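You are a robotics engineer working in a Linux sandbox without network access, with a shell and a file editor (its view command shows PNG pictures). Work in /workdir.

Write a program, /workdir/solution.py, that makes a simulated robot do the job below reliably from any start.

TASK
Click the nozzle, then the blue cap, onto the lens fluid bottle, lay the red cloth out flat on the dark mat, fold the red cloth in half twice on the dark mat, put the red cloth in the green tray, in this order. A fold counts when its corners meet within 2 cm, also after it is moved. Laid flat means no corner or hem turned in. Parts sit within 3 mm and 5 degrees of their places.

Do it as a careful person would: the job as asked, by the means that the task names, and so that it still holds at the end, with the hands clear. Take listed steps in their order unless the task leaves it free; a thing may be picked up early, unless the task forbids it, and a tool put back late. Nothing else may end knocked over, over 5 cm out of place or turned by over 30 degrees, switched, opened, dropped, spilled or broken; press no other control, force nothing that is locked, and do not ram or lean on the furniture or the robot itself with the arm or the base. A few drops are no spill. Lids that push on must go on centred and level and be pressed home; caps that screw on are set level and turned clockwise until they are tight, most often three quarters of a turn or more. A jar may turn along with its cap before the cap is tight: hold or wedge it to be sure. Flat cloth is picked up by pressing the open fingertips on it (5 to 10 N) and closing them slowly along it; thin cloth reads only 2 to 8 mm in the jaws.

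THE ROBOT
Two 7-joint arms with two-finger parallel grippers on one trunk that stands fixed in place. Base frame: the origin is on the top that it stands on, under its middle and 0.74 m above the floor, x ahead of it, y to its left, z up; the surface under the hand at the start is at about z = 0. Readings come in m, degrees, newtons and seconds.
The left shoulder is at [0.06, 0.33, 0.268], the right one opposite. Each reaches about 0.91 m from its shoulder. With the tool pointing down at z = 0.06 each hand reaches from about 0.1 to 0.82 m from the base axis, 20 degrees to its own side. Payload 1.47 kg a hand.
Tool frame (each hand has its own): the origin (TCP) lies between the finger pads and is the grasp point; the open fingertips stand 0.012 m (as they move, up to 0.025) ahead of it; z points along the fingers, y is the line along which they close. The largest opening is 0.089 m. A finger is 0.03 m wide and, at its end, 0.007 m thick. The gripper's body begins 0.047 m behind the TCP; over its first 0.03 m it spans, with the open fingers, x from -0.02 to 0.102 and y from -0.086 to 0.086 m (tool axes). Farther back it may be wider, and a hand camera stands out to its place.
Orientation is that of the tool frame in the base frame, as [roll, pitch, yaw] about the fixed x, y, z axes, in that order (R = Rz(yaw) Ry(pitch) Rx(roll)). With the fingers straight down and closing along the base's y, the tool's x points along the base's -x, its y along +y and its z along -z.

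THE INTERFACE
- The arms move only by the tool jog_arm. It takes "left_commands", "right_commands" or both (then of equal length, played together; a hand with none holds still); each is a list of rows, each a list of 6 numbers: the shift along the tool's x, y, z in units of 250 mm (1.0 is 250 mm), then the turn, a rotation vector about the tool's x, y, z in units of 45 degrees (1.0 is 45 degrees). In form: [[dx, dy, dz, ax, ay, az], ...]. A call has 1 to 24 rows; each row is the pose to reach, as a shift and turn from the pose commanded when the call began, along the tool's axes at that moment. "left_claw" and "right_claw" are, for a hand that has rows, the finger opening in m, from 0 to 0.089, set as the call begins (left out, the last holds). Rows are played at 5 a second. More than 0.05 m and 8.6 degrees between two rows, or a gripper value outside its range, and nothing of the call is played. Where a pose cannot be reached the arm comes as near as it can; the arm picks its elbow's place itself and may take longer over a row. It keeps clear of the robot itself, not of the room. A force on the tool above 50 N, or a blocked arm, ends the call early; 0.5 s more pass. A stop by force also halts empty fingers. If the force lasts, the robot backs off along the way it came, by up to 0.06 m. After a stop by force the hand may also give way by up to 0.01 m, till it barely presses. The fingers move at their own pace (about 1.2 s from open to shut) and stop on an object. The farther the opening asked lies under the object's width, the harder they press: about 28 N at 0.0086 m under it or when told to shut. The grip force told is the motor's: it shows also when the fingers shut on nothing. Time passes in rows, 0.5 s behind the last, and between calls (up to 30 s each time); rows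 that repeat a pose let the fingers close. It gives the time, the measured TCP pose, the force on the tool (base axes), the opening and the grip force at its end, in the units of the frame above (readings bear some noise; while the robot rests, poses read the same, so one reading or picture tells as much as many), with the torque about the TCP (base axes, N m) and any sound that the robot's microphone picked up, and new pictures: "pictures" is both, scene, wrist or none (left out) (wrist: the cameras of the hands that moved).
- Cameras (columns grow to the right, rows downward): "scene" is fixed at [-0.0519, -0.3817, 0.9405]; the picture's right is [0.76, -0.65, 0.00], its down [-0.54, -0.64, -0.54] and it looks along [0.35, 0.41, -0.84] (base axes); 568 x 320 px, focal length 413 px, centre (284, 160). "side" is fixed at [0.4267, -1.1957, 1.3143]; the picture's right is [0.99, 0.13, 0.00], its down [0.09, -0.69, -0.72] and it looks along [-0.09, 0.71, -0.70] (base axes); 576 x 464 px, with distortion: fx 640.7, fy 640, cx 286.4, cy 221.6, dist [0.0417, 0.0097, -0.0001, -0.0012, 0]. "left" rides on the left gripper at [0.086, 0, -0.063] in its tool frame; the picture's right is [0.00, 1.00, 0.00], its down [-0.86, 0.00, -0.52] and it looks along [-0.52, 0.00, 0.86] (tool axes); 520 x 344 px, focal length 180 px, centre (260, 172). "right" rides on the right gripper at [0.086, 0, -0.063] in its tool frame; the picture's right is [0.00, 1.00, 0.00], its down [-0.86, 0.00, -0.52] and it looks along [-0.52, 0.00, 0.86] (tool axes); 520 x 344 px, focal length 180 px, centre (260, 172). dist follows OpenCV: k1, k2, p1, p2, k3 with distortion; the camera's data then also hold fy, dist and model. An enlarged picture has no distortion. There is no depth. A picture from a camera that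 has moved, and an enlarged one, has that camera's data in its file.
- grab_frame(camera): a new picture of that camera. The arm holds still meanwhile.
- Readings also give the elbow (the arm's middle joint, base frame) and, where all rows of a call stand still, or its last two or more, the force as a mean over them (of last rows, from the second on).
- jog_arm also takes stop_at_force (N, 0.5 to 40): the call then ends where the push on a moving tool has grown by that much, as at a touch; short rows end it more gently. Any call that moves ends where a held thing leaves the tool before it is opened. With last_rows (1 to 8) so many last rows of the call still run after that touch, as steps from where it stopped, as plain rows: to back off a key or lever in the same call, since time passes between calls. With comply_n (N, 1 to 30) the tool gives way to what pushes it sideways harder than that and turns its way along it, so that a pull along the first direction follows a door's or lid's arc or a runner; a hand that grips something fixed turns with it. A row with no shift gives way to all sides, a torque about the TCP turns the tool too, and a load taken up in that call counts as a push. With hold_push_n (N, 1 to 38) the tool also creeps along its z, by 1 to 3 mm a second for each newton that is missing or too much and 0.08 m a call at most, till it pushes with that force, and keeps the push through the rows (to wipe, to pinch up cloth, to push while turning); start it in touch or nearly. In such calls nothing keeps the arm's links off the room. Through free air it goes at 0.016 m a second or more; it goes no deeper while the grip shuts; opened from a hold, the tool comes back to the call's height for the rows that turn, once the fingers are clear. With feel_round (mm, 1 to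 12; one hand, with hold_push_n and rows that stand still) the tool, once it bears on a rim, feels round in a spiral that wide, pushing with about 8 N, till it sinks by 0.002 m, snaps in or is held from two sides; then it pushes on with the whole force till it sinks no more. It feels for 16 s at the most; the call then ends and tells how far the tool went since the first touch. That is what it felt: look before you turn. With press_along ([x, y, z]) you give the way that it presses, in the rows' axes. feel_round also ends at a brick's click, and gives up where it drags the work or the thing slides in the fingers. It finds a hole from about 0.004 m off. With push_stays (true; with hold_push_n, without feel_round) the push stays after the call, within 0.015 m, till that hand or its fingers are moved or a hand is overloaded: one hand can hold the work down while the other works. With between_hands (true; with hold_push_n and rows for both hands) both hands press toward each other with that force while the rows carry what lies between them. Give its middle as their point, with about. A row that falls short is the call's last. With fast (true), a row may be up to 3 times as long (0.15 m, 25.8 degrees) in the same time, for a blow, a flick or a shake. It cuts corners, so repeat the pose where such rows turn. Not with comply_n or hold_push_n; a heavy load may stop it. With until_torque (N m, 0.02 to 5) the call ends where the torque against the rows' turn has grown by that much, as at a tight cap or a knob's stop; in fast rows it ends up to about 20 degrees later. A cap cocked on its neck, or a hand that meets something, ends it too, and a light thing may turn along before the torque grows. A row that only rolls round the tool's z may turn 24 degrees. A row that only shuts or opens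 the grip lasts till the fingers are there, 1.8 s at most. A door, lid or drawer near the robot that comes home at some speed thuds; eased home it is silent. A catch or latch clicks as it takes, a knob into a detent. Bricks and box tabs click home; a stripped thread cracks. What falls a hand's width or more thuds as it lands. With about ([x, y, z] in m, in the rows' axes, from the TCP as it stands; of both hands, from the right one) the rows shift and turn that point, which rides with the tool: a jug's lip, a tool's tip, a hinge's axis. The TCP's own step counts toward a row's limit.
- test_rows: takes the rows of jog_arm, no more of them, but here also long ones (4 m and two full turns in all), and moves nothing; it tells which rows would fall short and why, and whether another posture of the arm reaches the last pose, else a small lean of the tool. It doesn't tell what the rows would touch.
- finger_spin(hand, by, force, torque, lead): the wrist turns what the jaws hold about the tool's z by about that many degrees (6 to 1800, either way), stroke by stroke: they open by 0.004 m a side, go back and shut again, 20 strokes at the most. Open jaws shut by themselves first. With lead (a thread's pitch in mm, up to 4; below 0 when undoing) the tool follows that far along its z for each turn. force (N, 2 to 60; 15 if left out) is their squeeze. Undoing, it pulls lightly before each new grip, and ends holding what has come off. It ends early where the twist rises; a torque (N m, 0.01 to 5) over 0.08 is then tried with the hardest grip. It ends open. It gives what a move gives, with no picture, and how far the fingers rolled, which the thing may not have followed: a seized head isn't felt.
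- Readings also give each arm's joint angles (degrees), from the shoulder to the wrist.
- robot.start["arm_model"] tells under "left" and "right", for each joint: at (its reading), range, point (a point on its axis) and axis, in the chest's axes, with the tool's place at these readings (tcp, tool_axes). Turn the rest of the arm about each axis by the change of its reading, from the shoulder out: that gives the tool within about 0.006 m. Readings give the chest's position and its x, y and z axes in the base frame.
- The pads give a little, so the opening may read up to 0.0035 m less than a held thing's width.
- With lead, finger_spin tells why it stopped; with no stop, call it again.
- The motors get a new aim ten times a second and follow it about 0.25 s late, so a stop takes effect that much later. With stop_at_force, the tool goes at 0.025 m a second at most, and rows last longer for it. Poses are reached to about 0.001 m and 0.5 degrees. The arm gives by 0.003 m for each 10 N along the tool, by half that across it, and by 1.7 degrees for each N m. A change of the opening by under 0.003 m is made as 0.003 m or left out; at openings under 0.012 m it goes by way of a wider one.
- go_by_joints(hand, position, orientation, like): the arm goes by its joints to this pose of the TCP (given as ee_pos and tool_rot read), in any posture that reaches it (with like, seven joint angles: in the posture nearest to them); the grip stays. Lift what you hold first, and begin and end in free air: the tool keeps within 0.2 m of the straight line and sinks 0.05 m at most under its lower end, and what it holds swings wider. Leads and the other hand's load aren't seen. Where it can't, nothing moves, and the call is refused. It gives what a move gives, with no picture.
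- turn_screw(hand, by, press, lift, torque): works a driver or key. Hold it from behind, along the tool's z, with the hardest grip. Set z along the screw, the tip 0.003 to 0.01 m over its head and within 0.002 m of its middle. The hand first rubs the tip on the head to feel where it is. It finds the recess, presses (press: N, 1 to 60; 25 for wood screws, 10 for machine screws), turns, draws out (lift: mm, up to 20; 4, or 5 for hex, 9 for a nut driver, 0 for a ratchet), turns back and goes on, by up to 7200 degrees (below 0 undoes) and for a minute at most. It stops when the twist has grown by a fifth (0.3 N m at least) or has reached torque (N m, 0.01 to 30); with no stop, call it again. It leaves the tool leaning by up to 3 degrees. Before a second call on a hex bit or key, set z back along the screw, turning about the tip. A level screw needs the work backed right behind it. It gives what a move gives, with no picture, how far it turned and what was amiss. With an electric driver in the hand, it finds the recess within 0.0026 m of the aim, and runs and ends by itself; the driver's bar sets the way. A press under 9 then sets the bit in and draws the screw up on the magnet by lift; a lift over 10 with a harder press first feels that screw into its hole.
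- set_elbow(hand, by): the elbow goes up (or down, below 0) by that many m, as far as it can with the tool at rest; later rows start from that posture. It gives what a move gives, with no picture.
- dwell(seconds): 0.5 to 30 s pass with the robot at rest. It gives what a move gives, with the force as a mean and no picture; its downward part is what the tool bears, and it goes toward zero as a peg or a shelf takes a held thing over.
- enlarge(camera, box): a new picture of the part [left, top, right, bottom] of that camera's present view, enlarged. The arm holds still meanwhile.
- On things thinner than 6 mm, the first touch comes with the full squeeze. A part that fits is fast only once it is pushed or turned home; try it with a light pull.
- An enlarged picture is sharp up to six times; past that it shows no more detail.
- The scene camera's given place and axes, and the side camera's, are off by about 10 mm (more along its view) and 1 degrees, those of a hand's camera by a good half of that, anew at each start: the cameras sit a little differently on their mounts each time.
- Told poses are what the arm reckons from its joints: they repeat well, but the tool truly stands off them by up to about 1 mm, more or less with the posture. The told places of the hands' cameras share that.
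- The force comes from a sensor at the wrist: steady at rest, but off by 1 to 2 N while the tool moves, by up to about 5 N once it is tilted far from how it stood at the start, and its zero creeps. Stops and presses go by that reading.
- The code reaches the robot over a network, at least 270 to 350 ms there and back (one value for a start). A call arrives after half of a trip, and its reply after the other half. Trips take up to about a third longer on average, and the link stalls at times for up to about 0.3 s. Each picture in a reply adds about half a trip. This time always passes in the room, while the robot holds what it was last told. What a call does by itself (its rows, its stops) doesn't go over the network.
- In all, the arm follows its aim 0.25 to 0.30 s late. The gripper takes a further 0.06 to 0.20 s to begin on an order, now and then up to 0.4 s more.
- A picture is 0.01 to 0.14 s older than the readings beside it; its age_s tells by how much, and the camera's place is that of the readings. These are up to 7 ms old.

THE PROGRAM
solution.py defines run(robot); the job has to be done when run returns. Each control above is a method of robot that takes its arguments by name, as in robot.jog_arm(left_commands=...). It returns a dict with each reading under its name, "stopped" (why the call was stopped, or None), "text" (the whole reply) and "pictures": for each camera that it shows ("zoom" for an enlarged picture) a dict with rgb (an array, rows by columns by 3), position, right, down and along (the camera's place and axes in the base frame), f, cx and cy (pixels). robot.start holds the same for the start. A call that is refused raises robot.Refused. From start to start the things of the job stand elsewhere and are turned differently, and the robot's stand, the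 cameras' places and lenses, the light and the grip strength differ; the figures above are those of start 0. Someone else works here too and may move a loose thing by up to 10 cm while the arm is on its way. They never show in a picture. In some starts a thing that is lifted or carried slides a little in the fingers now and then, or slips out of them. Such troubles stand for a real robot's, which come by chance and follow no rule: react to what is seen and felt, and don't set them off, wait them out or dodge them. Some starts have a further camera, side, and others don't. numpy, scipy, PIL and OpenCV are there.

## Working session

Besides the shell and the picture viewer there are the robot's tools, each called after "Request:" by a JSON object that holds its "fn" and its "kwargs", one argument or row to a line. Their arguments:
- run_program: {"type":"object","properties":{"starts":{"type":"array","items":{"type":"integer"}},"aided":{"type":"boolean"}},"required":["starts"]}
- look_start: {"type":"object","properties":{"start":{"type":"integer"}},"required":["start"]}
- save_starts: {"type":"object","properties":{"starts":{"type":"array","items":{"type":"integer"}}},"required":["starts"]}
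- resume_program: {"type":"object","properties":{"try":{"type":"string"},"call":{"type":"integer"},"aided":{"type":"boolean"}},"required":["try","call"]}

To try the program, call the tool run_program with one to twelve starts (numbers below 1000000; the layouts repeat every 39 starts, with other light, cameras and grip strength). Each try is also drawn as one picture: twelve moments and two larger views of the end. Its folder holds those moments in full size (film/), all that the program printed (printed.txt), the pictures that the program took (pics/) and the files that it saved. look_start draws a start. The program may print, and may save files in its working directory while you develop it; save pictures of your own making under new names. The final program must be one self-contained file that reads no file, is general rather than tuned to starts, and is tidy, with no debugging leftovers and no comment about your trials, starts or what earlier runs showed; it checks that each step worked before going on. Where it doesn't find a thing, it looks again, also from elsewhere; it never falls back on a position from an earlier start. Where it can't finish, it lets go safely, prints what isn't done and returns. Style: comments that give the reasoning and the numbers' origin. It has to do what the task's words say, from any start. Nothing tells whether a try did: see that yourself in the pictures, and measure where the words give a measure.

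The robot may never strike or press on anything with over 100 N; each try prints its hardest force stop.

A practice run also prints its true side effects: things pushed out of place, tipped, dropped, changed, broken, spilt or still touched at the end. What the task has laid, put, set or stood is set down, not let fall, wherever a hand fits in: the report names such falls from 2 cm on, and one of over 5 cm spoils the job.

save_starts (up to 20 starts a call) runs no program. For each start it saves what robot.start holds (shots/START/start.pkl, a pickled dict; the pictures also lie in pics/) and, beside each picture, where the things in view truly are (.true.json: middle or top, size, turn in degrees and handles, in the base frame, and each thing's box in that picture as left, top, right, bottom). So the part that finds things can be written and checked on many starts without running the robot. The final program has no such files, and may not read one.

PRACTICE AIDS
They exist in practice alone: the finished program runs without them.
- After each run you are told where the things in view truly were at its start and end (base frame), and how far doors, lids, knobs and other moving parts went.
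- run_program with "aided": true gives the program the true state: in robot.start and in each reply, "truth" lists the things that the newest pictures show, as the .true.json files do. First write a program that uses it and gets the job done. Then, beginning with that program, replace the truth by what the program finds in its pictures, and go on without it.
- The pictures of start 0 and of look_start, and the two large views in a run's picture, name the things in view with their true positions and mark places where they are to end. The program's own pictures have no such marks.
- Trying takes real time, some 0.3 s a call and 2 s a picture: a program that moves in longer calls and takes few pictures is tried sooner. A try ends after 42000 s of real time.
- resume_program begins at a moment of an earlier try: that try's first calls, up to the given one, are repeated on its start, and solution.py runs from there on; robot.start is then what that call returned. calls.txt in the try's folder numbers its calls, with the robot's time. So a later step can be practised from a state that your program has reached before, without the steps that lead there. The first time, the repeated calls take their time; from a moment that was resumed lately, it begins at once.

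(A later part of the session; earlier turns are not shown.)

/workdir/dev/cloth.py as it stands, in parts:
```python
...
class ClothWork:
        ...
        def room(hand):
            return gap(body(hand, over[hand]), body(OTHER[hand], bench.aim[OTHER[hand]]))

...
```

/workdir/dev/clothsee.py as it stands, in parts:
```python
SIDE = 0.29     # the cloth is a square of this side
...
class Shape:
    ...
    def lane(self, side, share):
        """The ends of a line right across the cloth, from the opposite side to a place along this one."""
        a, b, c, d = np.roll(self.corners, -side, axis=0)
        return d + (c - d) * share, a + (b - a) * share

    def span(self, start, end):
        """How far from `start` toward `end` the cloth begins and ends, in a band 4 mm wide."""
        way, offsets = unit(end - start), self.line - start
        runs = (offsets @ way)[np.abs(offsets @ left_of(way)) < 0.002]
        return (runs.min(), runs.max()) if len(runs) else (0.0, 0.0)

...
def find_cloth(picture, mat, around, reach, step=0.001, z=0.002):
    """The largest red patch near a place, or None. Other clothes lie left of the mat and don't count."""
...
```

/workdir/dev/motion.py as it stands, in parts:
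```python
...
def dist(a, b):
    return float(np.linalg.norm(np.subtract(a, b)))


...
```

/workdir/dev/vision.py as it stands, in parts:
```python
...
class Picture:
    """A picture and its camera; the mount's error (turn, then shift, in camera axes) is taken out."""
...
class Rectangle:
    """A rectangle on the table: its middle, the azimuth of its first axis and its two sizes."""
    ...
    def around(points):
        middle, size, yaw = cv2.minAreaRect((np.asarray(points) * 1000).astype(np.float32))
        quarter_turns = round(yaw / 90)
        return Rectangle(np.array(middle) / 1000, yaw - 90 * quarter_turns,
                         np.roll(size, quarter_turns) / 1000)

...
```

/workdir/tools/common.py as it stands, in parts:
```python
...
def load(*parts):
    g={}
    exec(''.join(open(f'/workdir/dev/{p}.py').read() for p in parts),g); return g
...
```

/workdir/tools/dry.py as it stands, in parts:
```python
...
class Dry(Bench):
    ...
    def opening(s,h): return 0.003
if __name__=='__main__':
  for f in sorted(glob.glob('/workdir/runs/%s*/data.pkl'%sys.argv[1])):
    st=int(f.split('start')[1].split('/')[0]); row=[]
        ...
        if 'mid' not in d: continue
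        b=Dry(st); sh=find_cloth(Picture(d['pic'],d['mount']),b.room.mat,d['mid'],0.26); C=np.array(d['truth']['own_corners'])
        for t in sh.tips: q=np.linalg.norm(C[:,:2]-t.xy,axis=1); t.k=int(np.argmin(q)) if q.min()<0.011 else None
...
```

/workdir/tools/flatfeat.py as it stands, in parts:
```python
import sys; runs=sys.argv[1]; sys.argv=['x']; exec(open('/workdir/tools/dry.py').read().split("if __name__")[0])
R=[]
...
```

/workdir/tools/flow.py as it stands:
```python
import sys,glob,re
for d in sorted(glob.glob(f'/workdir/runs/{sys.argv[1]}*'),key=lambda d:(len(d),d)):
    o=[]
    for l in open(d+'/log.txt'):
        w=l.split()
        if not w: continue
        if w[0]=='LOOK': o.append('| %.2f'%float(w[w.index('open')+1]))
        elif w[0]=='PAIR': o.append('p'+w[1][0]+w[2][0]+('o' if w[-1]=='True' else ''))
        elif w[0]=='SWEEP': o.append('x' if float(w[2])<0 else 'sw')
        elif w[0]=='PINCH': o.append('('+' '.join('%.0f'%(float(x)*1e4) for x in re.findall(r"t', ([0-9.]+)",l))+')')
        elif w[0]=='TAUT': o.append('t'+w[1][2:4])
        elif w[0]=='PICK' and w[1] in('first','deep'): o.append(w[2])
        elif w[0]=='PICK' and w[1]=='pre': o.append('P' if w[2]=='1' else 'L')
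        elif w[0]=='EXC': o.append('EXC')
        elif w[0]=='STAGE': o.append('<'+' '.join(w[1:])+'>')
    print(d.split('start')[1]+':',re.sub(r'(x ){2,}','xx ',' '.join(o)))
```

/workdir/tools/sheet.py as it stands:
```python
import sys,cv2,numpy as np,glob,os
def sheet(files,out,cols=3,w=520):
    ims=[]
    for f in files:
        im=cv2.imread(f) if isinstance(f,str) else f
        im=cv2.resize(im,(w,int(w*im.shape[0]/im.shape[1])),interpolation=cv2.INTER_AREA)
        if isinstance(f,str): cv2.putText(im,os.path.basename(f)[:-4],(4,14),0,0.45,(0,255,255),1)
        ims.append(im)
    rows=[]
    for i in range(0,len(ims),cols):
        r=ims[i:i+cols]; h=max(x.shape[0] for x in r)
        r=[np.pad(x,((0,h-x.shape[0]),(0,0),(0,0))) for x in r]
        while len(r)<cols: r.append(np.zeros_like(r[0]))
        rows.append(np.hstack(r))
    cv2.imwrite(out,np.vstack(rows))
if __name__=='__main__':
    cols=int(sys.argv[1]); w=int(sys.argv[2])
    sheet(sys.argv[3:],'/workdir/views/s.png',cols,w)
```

```bash
cd /workdir && python3 tools/flow.py 048 | cut -c1-1100
```

```text
1: | 0.29 p3h p3h (29 0) (41) t14 | 0.41 p12 (19 24) t25 | 0.86 x | 0.93 sw | 0.96 sw | 0.98 <flat 6> (19 19) | 0.51 | 0.49 | 0.44 <fold1> | 0.44 pNN (53 41) t27 | 0.50 p20 (19 19) t27 | 0.89 x | 0.99 <flat 4> (19 19) | 0.52 <fold1> | 0.26 <packet spread 10> (29) | 0.27 <tray spread 5>
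2: | 0.29 p3h (21 15) t17 | 0.70 p01 (21 21) t26 | 0.95 sw | 0.94 sw | 0.94 <flat 5> (21 21) | 0.51 | 0.49 | 0.45 <fold1> | 0.45 p20 (21 21) t28 | 0.92 sw | 0.96 <flat 3> (21 21) | 0.52 <fold1> | 0.27 <packet spread 29> | 0.27 pNh (61 21) t11 | 0.33 p0h (21 25) t14 | 0.53 p30 (25 21) t22 | 0.83 sw | 0.87 sw | 0.89 sw | 0.89 sw | 0.90 sw | 0.91 sw | 0.88 p30o (21 21) t27 | 0.78 x | 0.80 x | 0.80 xx sw | 0.81 xx sw | 0.79 x sw | 0.80 EXC
4: | 0.28 p3h p3h (55 21) t15 | 0.40 p30 (25 21) t26 | 0.92 sw | 0.94 sw | 0.93 sw | 0.96 sw | 0.98 <flat 7> (21 21) | 0.50 | 0.47 | 0.46 <fold1> | 0.46 pNN (55 36) t27 | 0.50 p03 (51 21) t27 | 0.52 pNN (55 15) t24 | 0.50 p13 (25 25) t24 | 0.47 pNN (32 21) t24 | 0.47 p0N (21 25) t24 | 0.40 pNN (101 40) t23 | 0.53 pN0 (21 0) (21) t16 | 0.53 pNN (36 15) t22 | 0.50 p12 (44 21) t20 | 0.37 pNN (21 29) t13 | 0.51 pNN (21 29) t23 | 0.74 p2h (21 21) t12 | 0.32 EXC
5: | 0.28 p3h (37 23) t17 | 0.38 p32 (23 21) t23 | 0.83 sw | 0.88 sw | 0.92 sw | 0.92 sw | 0.93 sw | 0.94 p01 (21 21) t25 | 0.93 x | 0.96 sw | 0.96 sw | 0.95 sw | 0.95 sw | 0.94 p01o (21 21) t27 | 0.81 x | 0.83 x | 0.83 p2N (21 16) t27 | 0.89 x | 0.94 sw | 0.93 sw | 0.93 sw | 0.95 sw | 0.93 p2No (21 16) t23 | 0.68 x | 0.69 x | 0.69 pNN (21 21) t19 | 0.85 x | 0.90 x | 0.89 x sw | 0.90 sw | 0.87 p23 (21 21) t22 | 0.92 sw | 0.94 sw | 0.95 sw | 0.94 EXC
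6: | 0.29 p3h (36 0) (96) t15 | 0.42 pN2 (56 20) t22 | 0.48 p32 (20 20) t26 | 0.91 sw | 0.93 sw | 0.96 sw | 0.97 <flat 7> (20 20) | 0.51 | 0.46 | 0.46 <fold1> | 0.46 pNN (56 32) t27 | 0.48 p02 (20 20) t28 | 0.97 <flat 3> (20 20) | 0.51 <fold1> | 0.27 <packet spread 30> | 0.27 pNh (20 20) t11 | 0.41 p30 (20 32) t22 | 0.69 p21 (20 20) t27 | 0.95 <flat 4> (20 20) | 0.50 <fold1> | 0.27 <packet spread 82> | 0.27 pN2 (16 40) t13 | 0.27 p1h (20 16) t23 | 0.77 sw | 0.81 x | 0.84 x | 0.85 x sw | 0.84 sw | 0.80 EXC
8: | 0.31 p3h (32 20) t20 | 0.46 p32 (20 20) t26 | 0.85 sw | 0.88 sw | 0.87 sw | 0.89 p01o (20 20) t27 | 0.85 x | 0.85 x | 0.85 xx sw | 0.95 sw | 0.96 sw | 0.95 sw | 0.98 sw | 0.98 <flat 14> (20 20) | 0.51 | 0.49 | 0.45 <fold1> | 0.45 pNN (52 20) t27 | 0.51 p23 (28 20) t27 | 0.43 pNN (28 108) t25 | 0.35 pN1 (32 112) t27 | 0.77 x | 0.78 pN2 (88 20) t25 | 0.29 p0h (24 16) t29 | 0.54 p0h (20 28) t20 | 0.46 p0N (24 28) t24 | 0.44 pN0 (20 12) t24 | 0.80 EXC
9: | 0.32 p3h (25 20) t17 | 0.52 p32 (20 0) (25) t25 | 0.90 x | 0.95 sw | 0.98 <flat 5> (20 20) | 0.50 | 0.46 | 0.46 <fold1> | 0.46 p02 (35 20) t27 | 0.44 pN3 (32 27) t27 | 0.32 p1h (32 20) t17 | 0.39 pNN (15 25) t20 | 0.43 p1N (20 27) t20 | 0.47 p1N (20 88) t32 | 0.37 p0h (20 32) t17 | 0.65 p01 (20 20) t27 | 0.93 sw | 0.93 sw | 0.93 sw | 0.96 p21o (20 20) t26 | 0.81 sw | 0.82 x | 0.82 x | 0.83 xx sw | 0.82 xx sw | 0.82 sw | 0.82 pNNo (20 13) t28 | 0.93 sw | 0.94 sw | 0.95 p10o (20 20) t26 | 0.78 EXC
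10: | 0.31 p3h (0 19) (19) t16 | 0.87 p01 (19 19) t27 | 0.92 x | 0.97 sw | 0.97 <flat 5> (19 19) | 0.51 | 0.47 | 0.47 <fold1> | 0.47 pNN (19 57) t27 | 0.51 p32 (19 23) t26 | 0.48 pN2 (27 23) t10 | 0.47 p13 (23 23) t22 | 0.48 pNN (30 30) t26 | 0.49 p32 (23 23) t27 | 0.45 pNN (46 27) t26 | 0.51 p32 (23 23) t27 | 0.46 pNN (30 19) t27 | 0.50 p32 (19 19) t27 | 0.51 pNN (27 19) t22 | 0.61 p32 (19 19) t27 | 0.90 sw | 0.96 sw | 0.96 <flat 15> (19 19) | 0.51 <fold1> | 0.27 <packet spread 25> (19) | 0.27 <tray spread 23>
13: | 0.31 p3h (24 20) t18 | 0.51 p32 (20 20) t23 | 0.93 x | 0.95 sw | 0.95 sw | 0.95 sw | 0.95 p23o (20 20) t27 | 0.76 x | 0.77 x | 0.76 xx sw | 0.74 xx sw | 0.76 pNNo (24 24) t27 | 0.72 x | 0.72 x | 0.72 xx sw | 0.72 xx sw | 0.72 p0No (20 20) t28 | 0.78 x | 0.78 x | 0.78 xx sw | 0.80 xx pNNo (44 28) t25 | 0.66 x | 0.66 x | 0.65 pN2 (20 0) (20) t20 | 0.77 pNN (20 20) t23 | 0.80 pN2 (20 20) t26 | 0.91 sw | 0.94 sw | 0.96 x | 0.96 sw | 0.95 sw | 0.95 sw | 0.95 sw | 0.95 EXC
15: | 0.31 p3h (32 20) t20 | 0.56 p32 (20 20) t25 | 0.90 x | 0.97 | 0.97 sw | 0.99 <flat 6> (20 20) | 0.51 | 0.48 | 0.42 <fold1> | 0.42 pNN (20 41) t22 | 0.48 p10 (24 24) t27 | 0.45 pNN (20 100) t24 | 0.49 p10 (100 20) t33 | 0.45 pN3 (20 27) t20 | 0.75 pN3 (0 32) (20) t23 | 0.85 x | 0.92 sw | 0.89 x sw | 0.89 x sw | 0.90 x sw | 0.90 x sw | 0.89 sw | 0.87 sw | 0.88 pN1o (20 24) t26 | 0.73 x | 0.74 x | 0.74 xx sw | 0.74 xx p23o (20 20) t28 | 0.76 EXC
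17: | 0.30 p2h p2h (26 83) t12 | 0.41 p3N (20 23) t20 | 0.85 x | 0.90 sw | 0.90 sw | 0.91 sw | 0.89 sw | 0.88 p01o (20 20) t27 | 0.85 x | 0.87 x | 0.87 pN2 (20 20) t22 | 0.91 sw | 0.91 sw | 0.94 sw | 0.98 sw | 0.97 <flat 16> (20 20) | 0.50 | 0.45 | 0.45 <fold1> | 0.45 pNN (36 23) t27 | 0.47 p21 (20 43) t28 | 0.53 p21 (17 119) t27 | 0.91 sw | 0.96 sw | 0.96 sw | 0.98 <flat 7> (20 20) | 0.51 <fold1> | 0.30 <packet spread 115> | 0.30 pNh (26 26) t13 | 0.28 EXC
18: | 0.31 p3h (31 19) t19 | 0.49 p32 (19 19) t26 | 0.91 sw | 0.93 sw | 0.95 sw | 0.96 sw | 0.97 <flat 7> (19 19) | 0.52 | 0.49 | 0.45 <fold1> | 0.28 <packet spread 35> | 0.28 pNh (79 31) t12 | 0.27 p2h (17 0) (55) t15 | 0.24 p2h (19 48) t13 | 0.30 p0h (19 24) t24 | 0.37 p3h (89 24) t16 | 0.79 x | 0.88 x | 0.91 sw | 0.92 sw | 0.93 sw | 0.94 sw | 0.98 sw | 0.97 p23o (19 19) t27 | 0.86 sw | 0.85 sw | 0.94 sw | 0.96 sw | 0.96 EXC
```

```bash
cd /workdir && python3 tools/sheet.py 6 260 runs/048_start5/v_{08,10,12,14,20,23}flat.jpg runs/048_start13/v_{04,05,06,07,31,33}flat.jpg runs/048_start8/v_{05,06,07,08,09,10}flat.jpg; grep -E "^(LOOK|FAULTS|SKEW)" runs/048_start5/log.txt | sed -n '12,26p' | cut -c1-200
```

```text
FAULTS [(47, 0, 0.98), (21, 1, 0.98), (47, 2, 0.02), (21, 3, 0.02)]
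LOOK 8 flat call 150 t 315.1 area 0.979 open 0.94 top 0.011 sides [287. 286. 291. 286.] miss [ 2.  4. 27.  3.] d [287, 285, 257, 258, 410, 355] [(0, 83), (1, 83), (2, 106), (None, 138), (None, 136)] b
FAULTS [(43, 0, 0.98), (25, 1, 0.98), (43, 2, 0.02), (25, 3, 0.02)]
LOOK 9 flat call 175 t 365.4 area 0.968 open 0.93 top 0.016 sides [288. 291. 276. 289.] miss [ 4.  2. 27.  2.] d [288, 286, 262, 239, 403, 354] [(None, 146), (0, 102), (1, 94), (2, 97), (None, 147), (
FAULTS [(39, 0, 0.98), (46, 1, 0.98), (39, 2, 0.02), (46, 3, 0.02)]
LOOK 10 flat call 185 t 382.7 area 1.007 open 0.96 top 0.01 sides [293. 289. 287. 298.] miss [ 3.  2. 28.  5.] d [292, 294, 261, 250, 410, 362] [(0, 103), (1, 90), (2, 101), (None, 138), (None, 128)] 
FAULTS [(38, 0, 0.98), (34, 1, 0.98), (38, 2, 0.02), (34, 3, 0.02)]
LOOK 11 flat call 200 t 408.5 area 1.006 open 0.96 top 0.008 sides [290. 294. 286. 295.] miss [ 2.  1. 24.  5.] d [290, 290, 272, 252, 415, 363] [(None, 112), (0, 99), (1, 93), (2, 92), (None, 144)] b
FAULTS [(37, 0, 0.98), (25, 1, 0.98), (37, 2, 0.02), (25, 3, 0.02)]
LOOK 12 flat call 216 t 437.2 area 0.995 open 0.95 top 0.008 sides [293. 289. 286. 289.] miss [ 2.  2. 25.  4.] d [284, 294, 268, 251, 414, 358] [(0, 100), (1, 93), (2, 91), (None, 142), (None, 134)] 
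FAULTS [(34, 0, 0.98), (31, 1, 0.98), (34, 2, 0.02), (31, 3, 0.02)]
LOOK 13 flat call 232 t 469.2 area 0.993 open 0.95 top 0.007 sides [291. 284. 291. 291.] miss [ 2.  2. 26.  2.] d [288, 290, 262, 258, 416, 356] [(0, 86), (1, 94), (2, 91), (None, 135), (None, 133)] b
FAULTS [(38, 0, 0.98), (26, 1, 0.98), (38, 2, 0.02), (26, 3, 0.02)]
LOOK 14 flat call 248 t 500.7 area 0.990 open 0.94 top 0.008 sides [291. 284. 291. 290.] miss [ 2.  1. 26.  2.] d [288, 289, 262, 256, 416, 354] [(None, 135), (0, 86), (1, 94), (2, 92), (None, 135)] b
FAULTS [(37, 0, 0.98), (28, 1, 0.98), (37, 2, 0.02), (28, 3, 0.02)]
```

View /workdir/views/s.png

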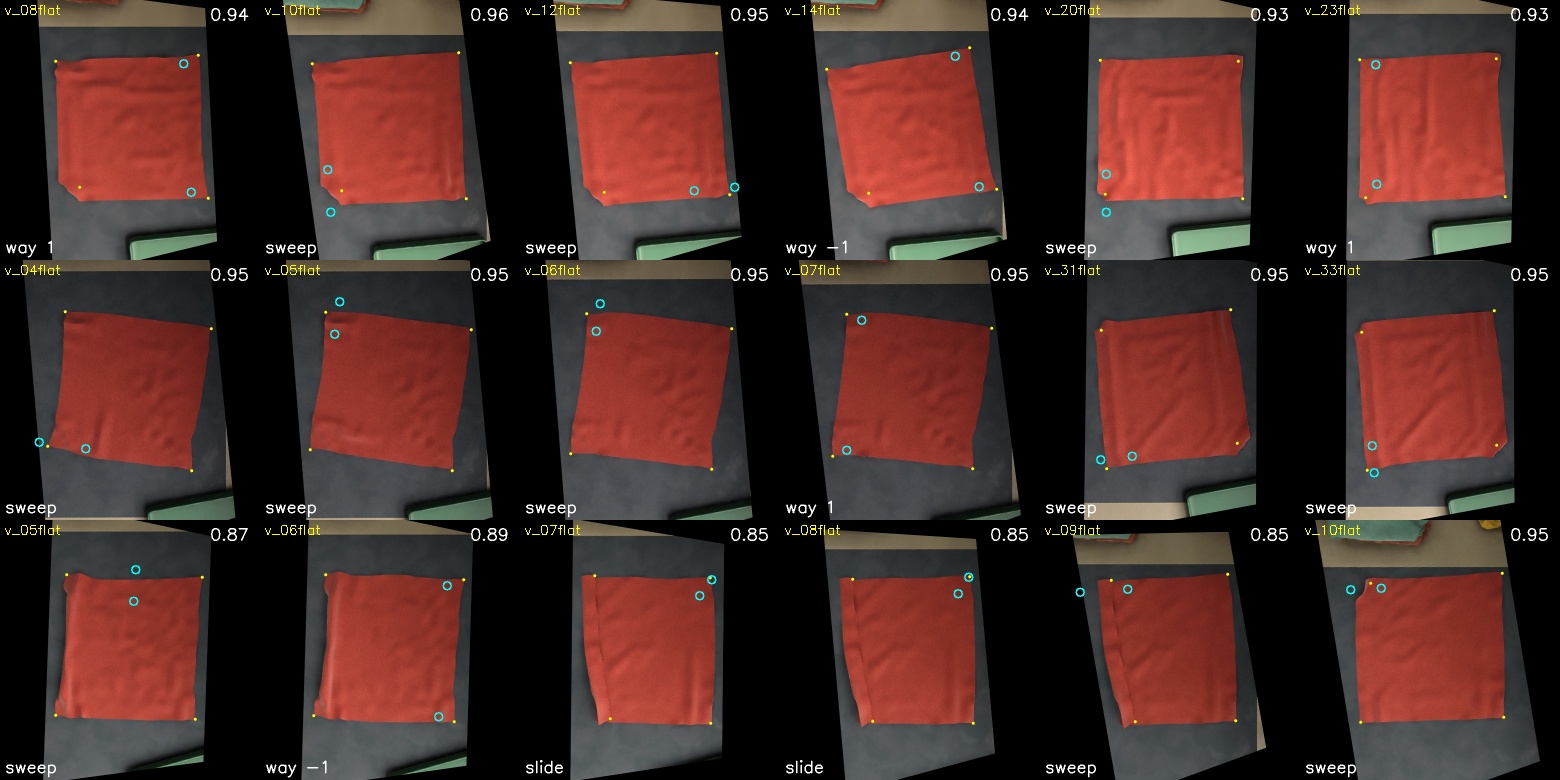

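```bash
cd /workdir && grep -E "^(LOOK|FAULTS|SWEEP|SLIDE|PAIR|PLACE|CALIB|TRAY)" runs/048_start13/log.txt | sed -n '1,3p;22,60p' | cut -c1-130; python3 tools/sheet.py 7 220 runs/048_start13/v_{08,09,10,11,12,13,14,15,16,17,18,19,20,21}flat.jpg
```

```text
CALIB 0.16710149890759385 [0.3553 0.2293] [0.4448 0.4941] {'left': array([-0.0044,  0.0113, -0.0005, -0.0058,  0.0032,  0.0193]), 
TRAY [ 0.5475 -0.0816] 10.203973770141602 [0.2266 0.2228] ([0.546, -0.085, 0.011], -80.0, 0)
PLACE [0.41   0.2293]
FAULTS [(27, 1, 0.02), (27, 3, 0.98)]
PAIR 2 3 0.28 worth 3.12 over True
LOOK 8 flat call 154 t 315.3 area 0.771 open 0.76 top 0.018 sides [239. 284. 206. 294.] miss [ 2.  5. -1.  0.] d [265, 204, 291, 1
FAULTS [(56, 1, 0.02), (67, 1, 0.5), (80, 1, 0.98), (80, 3, 0.02), (67, 3, 0.5), (56, 3, 0.98)]
SWEEP room -0.051 right [0.4022 0.1053] [0.6105 0.0877]
SLIDE room 0.039 left [0.33   0.3451] [-0.0219  0.0335]
LOOK 9 flat call 164 t 330.6 area 0.790 open 0.77 top 0.018 sides [237. 286. 216. 295.] miss [ 0.  4. -2.  1.] d [266, 203, 291, 1
FAULTS [(56, 1, 0.02), (62, 1, 0.5), (69, 1, 0.98), (69, 3, 0.02), (62, 3, 0.5), (56, 3, 0.98)]
SWEEP room -0.033 right [0.4011 0.1328] [0.5888 0.1154]
SLIDE room 0.028 left [0.3109 0.377 ] [-0.0229  0.0328]
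LOOK 10 flat call 174 t 346.3 area 0.789 open 0.76 top 0.018 sides [239. 285. 215. 296.] miss [ 1.  5. -3.  1.] d [266, 203, 291, 
FAULTS [(56, 1, 0.02), (62, 1, 0.5), (69, 1, 0.98), (69, 3, 0.02), (62, 3, 0.5), (56, 3, 0.98)]
SWEEP room -0.031 right [0.379  0.1649] [0.5672 0.1469]
SWEEP room -0.031 right [0.3923 0.2919] [0.5643 0.2795]
SWEEP room -0.045 left [0.3699 0.1658] [0.1817 0.1838]
SWEEP room 0.013 left [0.35   0.4222] [0.1949 0.4301]
LOOK 11 flat call 190 t 382.9 area 0.760 open 0.74 top 0.018 sides [230. 278. 221. 281.] miss [ 6. -2. -0.  1.] d [262, 194, 285, 
FAULTS [(8, 0, 0.02), (11, 0, 0.5), (63, 1, 0.02), (63, 1, 0.5), (68, 1, 0.98), (11, 2, 0.5), (8, 2, 0.98), (68, 3, 0.02), (63, 3,
SWEEP room -0.027 right [0.3855 0.1712] [0.5687 0.161 ]
SWEEP room -0.016 left [0.3958 0.4169] [0.5667 0.4093]
SWEEP room -0.045 left [0.37   0.1721] [0.1868 0.1823]
SWEEP room -0.032 right [0.3935 0.2939] [0.5677 0.2852]
SWEEP room -0.039 left [0.3639 0.2954] [0.1896 0.3041]
SWEEP room 0.015 left [0.3794 0.3884] [0.3799 0.4569]
LOOK 12 flat call 206 t 416.5 area 0.777 open 0.76 top 0.018 sides [229. 286. 217. 295.] miss [ 4.  0. -0.  2.] d [266, 194, 290, 
FAULTS [(64, 1, 0.02), (65, 1, 0.5), (67, 1, 0.98), (67, 3, 0.02), (65, 3, 0.5), (64, 3, 0.98)]
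PAIR None None 0.3 worth 3.48 over True
LOOK 13 flat call 231 t 466.8 area 0.733 open 0.72 top 0.017 sides [213. 288. 213. 289.] miss [23.  4.  3. -3.] d [267, 173, 285, 
FAULTS [(27, 0, 0.02), (104, 1, 0.02), (76, 1, 0.5), (76, 1, 0.98), (27, 2, 0.98), (76, 3, 0.02), (76, 3, 0.5), (104, 3, 0.98)]
SWEEP room -0.024 left [0.3001 0.3651] [0.5135 0.3861]
SLIDE room 0.070 left [0.2559 0.1243] [-0.0049 -0.0397]
LOOK 14 flat call 241 t 482.4 area 0.738 open 0.72 top 0.012 sides [212. 293. 213. 289.] miss [22.  4.  0. -4.] d [267, 175, 288, 
FAULTS [(26, 0, 0.02), (104, 1, 0.02), (77, 1, 0.5), (72, 1, 0.98), (26, 2, 0.98), (72, 3, 0.02), (77, 3, 0.5), (104, 3, 0.98)]
SWEEP room -0.025 left [0.2884 0.3317] [0.5018 0.357 ]
SLIDE room 0.091 left [0.2505 0.0859] [-0.0011 -0.04  ]
LOOK 15 flat call 251 t 498.2 area 0.739 open 0.72 top 0.012 sides [213. 294. 211. 289.] miss [23.  4. -2. -3.] d [267, 174, 289, 
FAULTS [(27, 0, 0.02), (104, 1, 0.02), (77, 1, 0.5), (72, 1, 0.98), (27, 2, 0.98), (72, 3, 0.02), (77, 3, 0.5), (104, 3, 0.98)]
SWEEP room -0.027 left [0.2793 0.2946] [0.4913 0.3269]
SWEEP room -0.074 left [0.3163 0.3002] [0.1043 0.2679]
```

View /workdir/views/s.png

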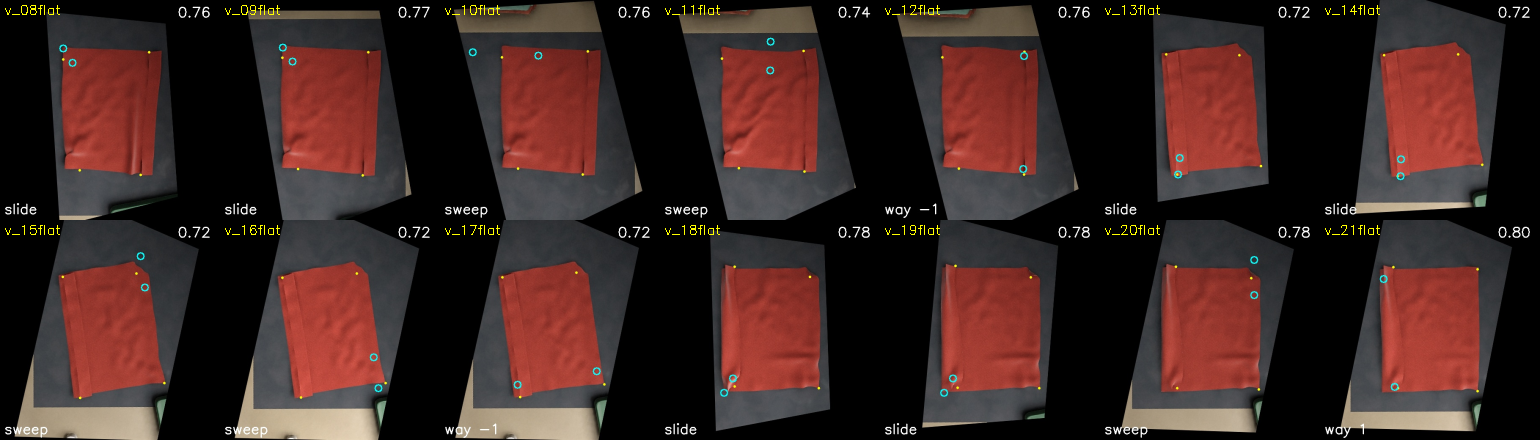

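```bash
cd /workdir && cat > tools/chk.py <<'EOF'
import sys; runs=sys.argv[1].split(','); tags=sys.argv[2].split(','); sys.argv=['x']; exec(open('/workdir/tools/dry.py').read().split("if __name__")[0])
R=[]
for f in sorted(sum((glob.glob('/workdir/runs/%s*/data.pkl'%r) for r in runs),[])):
  st=int(f.split('start')[1].split('/')[0]); b=Dry(st); prev=None
  for d in pickle.load(open(f,'rb')):
    if 'mid' not in d: continue
    was,prev=prev,d['tag']
    if d['tag'] not in tags or (d['tag'] in('strip','trial') and was!='flat'): continue
    sh=find_cloth(Picture(d['pic'],d['mount']),b.room.mat,d['mid'],0.26,z=0.006 if d['tag']=='tray' else 0.002); C=np.array(d['truth']['own_corners'])
    D=sorted(dist(C[i],C[j]) for i in range(4) for j in range(i))
    strip=d['tag'] in('strip','trial'); sp=D[1] if strip else D[-1]
    s=int(np.argmax(sh.sides)); f_=lambda side,x:round(1000*np.ptp(sh.span(*sh.lane(side%4,x))))
    box=np.sort(Rectangle.around(sh.line).size)*1000
    R.append((sp,'%s %3d %s S%3.0f area %.3f box %3.0f %3.0f'%(f[14:17],st,d['tag'][0],sp*1000,sh.area/SIDE**2,*box),[f_(s,x) for x in ((.04,.5,.96) if strip else (.08,.5,.92))],[f_(s+1,x) for x in (.08,.5,.92)],np.sort(sh.missing*1000).round().astype(int).tolist()[2:],(sh.diagonals*1000).round().astype(int).tolist()))
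for r in sorted(R): print(*[str(x).replace(',','') for x in r[1:]])
EOF
python3 tools/chk.py 037,044,045,046,047,048,049 strip,trial
```

```text
045   3 s S  2 area 0.522 box 149 298 [147 147 146] [297 297 296] [2 3] [329 327]
044   8 s S  4 area 0.523 box 149 301 [147 147 146] [299 297 297] [2 4] [332 325]
044  27 s S  4 area 0.520 box 150 298 [147 146 146] [297 294 295] [2 6] [327 326]
047  21 t S  4 area 0.521 box 150 300 [148 146 146] [297 295 297] [4 5] [329 327]
044  17 s S  4 area 0.535 box 152 302 [149 150 149] [299 298 299] [3 5] [333 329]
048   6 s S  4 area 0.530 box 150 302 [147 148 148] [299 298 297] [3 4] [328 330]
048   1 s S  4 area 0.533 box 152 302 [148 149 149] [301 296 297] [2 3] [329 332]
045  14 s S  4 area 0.526 box 150 305 [148 147 148] [301 297 300] [2 5] [335 328]
047  14 s S  5 area 0.528 box 151 301 [149 147 149] [301 298 298] [3 4] [328 331]
048   2 s S  5 area 0.526 box 151 301 [147 149 147] [299 296 293] [4 7] [328 327]
046   7 s S  5 area 0.530 box 152 301 [150 147 150] [298 296 299] [2 2] [332 329]
049  10 s S  5 area 0.526 box 151 302 [150 147 148] [299 298 297] [2 4] [333 326]
047  11 t S  5 area 0.520 box 150 300 [145 148 147] [296 293 297] [3 6] [328 329]
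048   6 t S  5 area 0.527 box 150 301 [149 148 148] [300 296 296] [2 3] [330 330]
045  22 s S  6 area 0.517 box 150 297 [146 145 149] [295 292 296] [2 3] [328 327]
049   3 t S  6 area 0.516 box 148 298 [147 147 147] [295 294 296] [3 3] [329 326]
049   9 s S  6 area 0.519 box 148 300 [147 145 147] [300 297 293] [2 2] [325 330]
047  25 t S  6 area 0.511 box 152 295 [146 146 147] [294 291 291] [2 6] [322 325]
046  21 s S  6 area 0.528 box 150 303 [147 148 149] [301 299 300] [3 3] [334 329]
049   7 t S  6 area 0.527 box 152 300 [150 148 146] [296 296 298] [3 5] [328 327]
049  19 t S  6 area 0.514 box 151 296 [147 147 148] [295 294 295] [3 4] [327 325]
048  10 s S  6 area 0.523 box 151 297 [149 148 147] [295 293 295] [3 5] [328 326]
048   1 t S  6 area 0.526 box 153 300 [148 148 150] [300 292 293] [3 5] [329 327]
045  21 s S  7 area 0.516 box 149 300 [145 146 145] [297 296 293] [2 7] [330 323]
047   3 t S  7 area 0.520 box 150 299 [147 147 147] [297 295 296] [5 5] [329 325]
048  15 t S  7 area 0.525 box 150 302 [148 150 139] [295 295 298] [3 14] [327 331]
045  18 s S  7 area 0.527 box 150 300 [146 149 150] [298 297 297] [2 9] [331 325]
046  14 s S  8 area 0.527 box 151 301 [148 148 148] [299 296 296] [2 3] [329 330]
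049  15 t S  8 area 0.523 box 152 299 [148 150 148] [297 293 293] [1 3] [325 331]
044   9 s S  8 area 0.518 box 148 302 [145 145 148] [299 297 297] [2 2] [333 327]
048  10 t S  8 area 0.525 box 151 302 [147 148 149] [301 295 295] [4 5] [328 329]
045   7 s S  8 area 0.532 box 151 305 [149 149 148] [302 299 300] [3 3] [336 329]
045   6 s S  8 area 0.531 box 151 303 [148 148 148] [297 297 300] [3 4] [333 329]
037   1 s S  8 area 0.518 box 150 303 [144 145 150] [303 296 296] [1 6] [334 329]
044   1 s S  8 area 0.533 box 151 303 [148 149 149] [300 297 297] [4 7] [329 328]
046  25 s S  8 area 0.526 box 151 300 [149 147 150] [299 296 299] [1 2] [330 331]
048   4 t S  8 area 0.519 box 150 303 [146 144 148] [303 294 297] [4 4] [333 330]
044  13 s S  9 area 0.513 box 149 298 [145 146 147] [294 292 292] [1 2] [322 329]
045  11 s S  9 area 0.514 box 149 297 [146 146 146] [295 294 293] [1 2] [322 329]
037  10 s S  9 area 0.521 box 149 304 [146 148 143] [297 294 300] [2 4] [327 333]
046  11 s S  9 area 0.519 box 149 304 [148 147 146] [300 295 298] [1 2] [334 327]
045  12 s S 10 area 0.522 box 149 300 [148 146 148] [299 296 295] [2 2] [328 330]
045   4 s S 10 area 0.521 box 152 301 [149 147 147] [301 292 291] [2 6] [329 325]
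037  15 s S 10 area 0.522 box 153 299 [146 148 148] [297 294 296] [5 5] [329 330]
044  15 s S 10 area 0.527 box 151 304 [148 148 148] [302 297 300] [2 3] [332 333]
048   9 t S 10 area 0.513 box 149 299 [138 145 148] [295 293 295] [4 11] [320 328]
048  18 t S 10 area 0.529 box 150 307 [147 147 150] [307 298 295] [5 6] [331 331]
047  23 t S 11 area 0.510 box 150 297 [145 143 144] [296 295 293] [3 3] [325 328]
046  19 s S 11 area 0.527 box 151 303 [139 149 149] [300 300 297] [7 12] [325 328]
044  20 s S 11 area 0.531 box 151 304 [148 149 146] [300 299 301] [6 6] [331 328]
044  10 s S 11 area 0.527 box 150 298 [149 148 149] [295 295 297] [2 3] [328 330]
045  19 s S 11 area 0.522 box 149 301 [147 147 147] [298 296 299] [3 3] [333 329]
037  20 s S 13 area 0.525 box 149 303 [145 148 148] [297 295 300] [1 5] [331 330]
047  26 t S 13 area 0.518 box 150 299 [145 147 147] [296 294 294] [4 11] [326 321]
048  17 t S 14 area 0.528 box 152 301 [150 147 151] [298 296 299] [2 3] [329 335]
047  19 t S 15 area 0.522 box 149 299 [148 147 148] [298 297 295] [2 3] [328 328]
046  28 s S 15 area 0.528 box 152 300 [150 151 146] [298 296 298] [2 3] [329 332]
046  26 s S 16 area 0.524 box 149 303 [149 146 148] [301 293 294] [2 2] [325 333]
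049  26 t S 18 area 0.521 box 149 301 [148 147 147] [296 295 295] [3 4] [325 327]
048   8 t S 18 area 0.525 box 149 301 [148 147 145] [301 298 299] [2 3] [332 329]
049   2 s S 19 area 0.527 box 150 309 [146 149 139] [309 302 295] [6 11] [331 326]
048   2 t S 19 area 0.524 box 149 308 [147 147 147] [308 301 296] [5 10] [328 331]
049   4 s S 20 area 0.522 box 149 304 [146 147 146] [301 293 299] [1 4] [335 328]
049   6 s S 23 area 0.532 box 150 302 [147 149 150] [301 298 300] [3 4] [330 331]
037  17 s S 26 area 0.541 box 159 310 [150 148 156] [292 300 303] [4 11] [335 331]
048  17 s S 27 area 0.534 box 153 303 [147 151 150] [302 297 294] [2 3] [332 331]
049  18 s S 27 area 0.528 box 150 309 [131 147 141] [297 302 295] [7 17] [328 325]
037   8 s S 28 area 0.528 box 148 310 [144 146 139] [308 305 299] [9 9] [333 327]
037  13 s S 29 area 0.517 box 155 299 [146 146 156] [291 294 292] [7 11] [324 321]
047   7 t S 34 area 0.534 box 158 306 [132 148 149] [290 299 300] [2 17] [326 335]
049   1 s S 35 area 0.536 box 164 305 [147 149 163] [291 298 298] [2 11] [330 327]
037  27 s S 40 area 0.526 box 159 319 [135 136 133] [291 307 292] [11 28] [330 328]
048   6 s S 66 area 0.520 box 151 302 [149 146 144] [298 300 292] [4 8] [329 322]
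```

```bash
cd /workdir && python3 tools/chk.py 037,044,045,046,047,048,049 packet
```

```text
047  21 p S 10 area 0.267 box 149 153 [147 148 145] [148 152 151] [2 6] [209 204]
045  14 p S 10 area 0.265 box 149 153 [145 147 147] [151 151 149] [3 3] [209 206]
048   1 p S 10 area 0.268 box 151 153 [147 148 149] [152 151 148] [2 4] [211 204]
044  17 p S 11 area 0.273 box 153 154 [149 149 149] [152 152 153] [3 3] [214 207]
045   7 p S 14 area 0.267 box 148 155 [147 147 146] [152 153 149] [3 4] [208 204]
047  19 p S 14 area 0.270 box 150 156 [148 149 146] [156 151 147] [4 5] [209 203]
044  20 p S 14 area 0.270 box 151 154 [148 148 147] [152 151 152] [2 5] [211 206]
037  10 p S 15 area 0.269 box 152 152 [147 148 151] [152 150 150] [2 3] [211 206]
047  19 p S 15 area 0.267 box 150 153 [145 149 148] [147 150 152] [4 6] [208 202]
046  21 p S 15 area 0.265 box 149 154 [146 146 146] [151 151 151] [2 7] [209 202]
045  21 p S 17 area 0.269 box 152 153 [148 148 148] [152 150 150] [2 7] [212 202]
045   6 p S 17 area 0.269 box 151 153 [149 148 145] [150 151 151] [2 6] [211 204]
044  15 p S 19 area 0.266 box 151 153 [150 150 152] [146 147 146] [2 4] [207 207]
047  26 p S 20 area 0.266 box 152 153 [150 150 152] [146 147 143] [2 6] [210 202]
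046  28 p S 22 area 0.269 box 151 160 [146 146 143] [155 155 152] [8 10] [197 206]
044   9 p S 22 area 0.273 box 155 156 [150 152 155] [145 152 147] [2 13] [212 206]
046   7 p S 25 area 0.279 box 155 159 [151 154 144] [157 155 151] [4 13] [213 203]
048  10 p S 25 area 0.276 box 151 160 [135 148 149] [154 156 154] [3 15] [210 204]
049  10 p S 26 area 0.275 box 151 158 [137 149 147] [154 157 154] [9 10] [202 206]
049   6 p S 27 area 0.270 box 152 157 [146 150 134] [146 154 153] [4 16] [205 200]
047  23 p S 28 area 0.270 box 153 156 [152 149 145] [144 153 150] [3 12] [207 205]
048   2 p S 29 area 0.277 box 150 166 [139 148 149] [153 156 153] [4 15] [211 207]
045   3 p S 30 area 0.265 box 150 155 [145 147 143] [148 151 150] [3 9] [205 202]
048   6 p S 30 area 0.272 box 149 158 [147 148 147] [152 152 154] [2 7] [208 207]
037   1 p S 30 area 0.281 box 153 165 [140 150 147] [154 159 149] [3 16] [212 208]
045  22 p S 30 area 0.265 box 151 157 [139 150 139] [157 154 144] [6 12] [206 195]
045  22 p S 30 area 0.268 box 154 155 [148 152 141] [150 151 150] [6 11] [210 194]
046  14 p S 30 area 0.274 box 154 164 [150 148 144] [150 154 152] [7 15] [209 203]
044  27 p S 31 area 0.268 box 147 165 [128 147 144] [165 159 144] [9 12] [207 196]
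037  15 p S 31 area 0.274 box 151 161 [147 149 147] [159 152 150] [3 12] [213 204]
047  25 p S 32 area 0.260 box 146 155 [142 145 144] [148 151 150] [3 6] [205 200]
037  20 p S 32 area 0.300 box 166 169 [138 162 150] [134 160 150] [18 21] [210 214]
049   4 p S 34 area 0.282 box 158 160 [147 151 145] [158 159 153] [7 15] [210 208]
048  18 p S 35 area 0.279 box 158 163 [151 153 151] [154 151 145] [4 12] [212 206]
047   3 p S 36 area 0.280 box 157 161 [144 155 157] [151 155 147] [6 13] [207 207]
049  18 p S 38 area 0.273 box 154 164 [137 150 144] [141 156 151] [4 23] [202 207]
046  26 p S 38 area 0.270 box 149 165 [147 146 140] [164 156 144] [10 13] [209 197]
044  10 p S 39 area 0.272 box 150 157 [145 150 146] [154 154 153] [4 10] [207 206]
037  27 p S 42 area 0.283 box 162 163 [128 150 145] [162 161 137] [11 19] [203 204]
046  25 p S 42 area 0.269 box 152 153 [152 151 151] [148 150 144] [2 6] [208 208]
049   1 p S 43 area 0.277 box 154 159 [152 151 150] [159 154 147] [3 8] [211 208]
044  13 p S 47 area 0.249 box 144 152 [134 143 140] [140 148 146] [9 12] [197 189]
037   8 p S 53 area 0.291 box 157 179 [130 153 147] [151 166 153] [2 31] [217 207]
049   9 p S 72 area 0.290 box 168 178 [147 167 148] [124 155 144] [11 21] [214 207]
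049   2 p S 72 area 0.301 box 163 194 [120 149 149] [171 174 153] [6 29] [230 202]
046  11 p S 75 area 0.296 box 167 183 [123 155 147] [147 171 146] [11 34] [218 201]
045  18 p S 82 area 0.271 box 153 170 [139 151 150] [149 169 134] [13 13] [206 193]
048   6 p S 82 area 0.283 box 165 172 [133 162 137] [134 170 136] [17 22] [183 197]
045  19 p S 83 area 0.304 box 175 186 [126 159 143] [146 181 152] [8 50] [216 200]
045  11 p S 84 area 0.284 box 166 178 [144 172 144] [136 151 139] [12 21] [210 203]
045   4 p S 87 area 0.295 box 176 188 [125 153 144] [144 185 146] [10 39] [222 198]
045  12 p S 92 area 0.296 box 171 188 [121 152 141] [147 184 148] [7 49] [220 196]
047  11 p S115 area 0.313 box 178 192 [141 193 145] [94 166 142] [29 40] [219 188]
048  17 p S115 area 0.321 box 181 192 [157 181 146] [147 177 150] [4 58] [231 202]
047  11 p S116 area 0.320 box 178 198 [96 169 143] [147 197 144] [34 40] [222 190]
046  19 p S171 area 0.345 box 206 207 [146 173 63] [139 183 47] [60 65] [255 192]
```

```bash
cd /workdir && python3 tools/chk.py 037,044,045,046,047,048,049 tray; grep -h -E "^STAGE (packet|tray) spread" runs/04[4-9]*/log.txt | awk '{if($2=="packet")p=$4; else printf "%s>%s ", p,$4}'; echo; python3 tools/sheet.py 8 195 $(ls runs/04[5-9]*/v_*tray.jpg | head -24)
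```

```text
047  26 t S  4 area 0.262 box 148 151 [145 147 146] [149 148 147] [3 5] [206 203]
048   1 t S  5 area 0.263 box 149 150 [149 149 149] [149 148 145] [2 4] [207 203]
047  21 t S  5 area 0.266 box 149 152 [147 147 145] [150 151 149] [3 4] [207 205]
045  14 t S  7 area 0.262 box 148 152 [148 146 144] [151 149 149] [2 2] [207 206]
045   6 t S  8 area 0.265 box 150 151 [149 148 147] [150 149 149] [2 2] [208 206]
046  21 t S  9 area 0.265 box 148 153 [148 146 146] [153 149 148] [4 5] [204 204]
045   7 t S 10 area 0.260 box 149 150 [147 147 146] [150 148 144] [3 5] [202 202]
045  21 t S 11 area 0.266 box 150 153 [150 148 147] [153 149 149] [3 5] [208 204]
046  25 t S 13 area 0.265 box 151 151 [149 150 146] [151 149 145] [3 3] [205 207]
037  10 t S 15 area 0.263 box 150 154 [147 148 144] [148 150 149] [4 7] [206 199]
044   9 t S 19 area 0.256 box 149 151 [145 145 150] [147 147 141] [5 5] [200 201]
046  28 t S 20 area 0.271 box 149 161 [147 147 145] [161 153 151] [5 9] [204 207]
045   3 t S 23 area 0.258 box 147 152 [145 145 146] [149 147 149] [2 5] [205 204]
048  10 t S 23 area 0.274 box 151 161 [135 148 147] [153 156 151] [4 15] [207 204]
044  17 t S 24 area 0.275 box 152 158 [146 148 148] [158 155 153] [2 8] [209 209]
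045  22 t S 24 area 0.271 box 147 167 [138 145 137] [165 159 145] [9 12] [206 196]
049  10 t S 25 area 0.274 box 150 160 [141 147 146] [159 156 153] [3 12] [207 207]
044  27 t S 27 area 0.276 box 155 163 [130 151 153] [145 157 144] [8 19] [201 206]
047  23 t S 28 area 0.272 box 153 158 [152 150 146] [145 154 152] [2 14] [206 207]
046   7 t S 28 area 0.279 box 153 165 [147 151 142] [160 159 147] [9 14] [204 204]
044  15 t S 28 area 0.269 box 150 159 [146 147 145] [159 154 149] [5 6] [207 204]
049   6 t S 29 area 0.277 box 153 162 [137 150 142] [146 158 149] [5 18] [205 202]
044  20 t S 29 area 0.275 box 153 160 [146 150 145] [158 155 150] [3 15] [206 205]
046  26 t S 36 area 0.284 box 153 178 [139 149 136] [158 164 139] [11 18] [208 202]
049   4 t S 37 area 0.279 box 154 163 [144 149 145] [161 159 152] [4 14] [210 206]
046  14 t S 37 area 0.282 box 160 169 [135 152 142] [149 159 146] [3 24] [208 202]
044  13 t S 38 area 0.260 box 145 161 [140 143 128] [160 157 133] [5 19] [203 189]
047   3 t S 44 area 0.277 box 158 166 [147 153 140] [166 152 147] [6 12] [212 204]
037  20 t S 53 area 0.224 box 136 171 [102 125 98] [127 169 159] [12 38] [177 180]
044  10 t S 53 area 0.288 box 165 169 [150 159 132] [141 158 144] [3 33] [209 208]
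047  25 t S 60 area 0.265 box 152 159 [146 149 145] [151 150 143] [4 8] [202 203]
046  11 t S 67 area 0.297 box 165 182 [122 154 146] [147 173 150] [6 44] [217 200]
037   1 t S 69 area 0.207 box 137 156 [123 133 132] [146 155 118] [8 17] [160 192]
037  27 t S 72 area 0.275 box 165 172 [123 157 125] [157 165 135] [16 18] [188 205]
037  15 t S 80 area 0.237 box 142 154 [139 135 129] [145 153 148] [5 7] [197 189]
045  11 t S 84 area 0.299 box 170 186 [118 156 141] [144 181 152] [6 50] [218 199]
045  19 t S 86 area 0.303 box 169 191 [120 159 142] [146 185 150] [5 58] [217 202]
045  12 t S 88 area 0.307 box 169 194 [120 155 142] [145 189 153] [6 59] [223 202]
045  18 t S 90 area 0.300 box 168 185 [121 163 136] [140 181 147] [7 57] [213 196]
045   4 t S 93 area 0.308 box 176 194 [124 156 142] [145 190 151] [6 60] [221 205]
037   8 t S101 area 0.240 box 149 165 [131 145 105] [134 161 139] [10 25] [179 191]
047  11 t S151 area 0.338 box 170 225 [96 171 135] [125 214 160] [28 50] [228 198]
39>53 47>38 19>28 11>24 14>29 31>27 22>19 84>84 92>88 10>7 82>90 83>86 17>11 30>24 30>23 87>93 17>8 14>10 75>67 30>37 15>9 42>13 38>36 22>20 25>28 116>151 10>5 28>28 32>60 20>4 36>44 10>5 25>23 26>25 34>37 27>29 
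```

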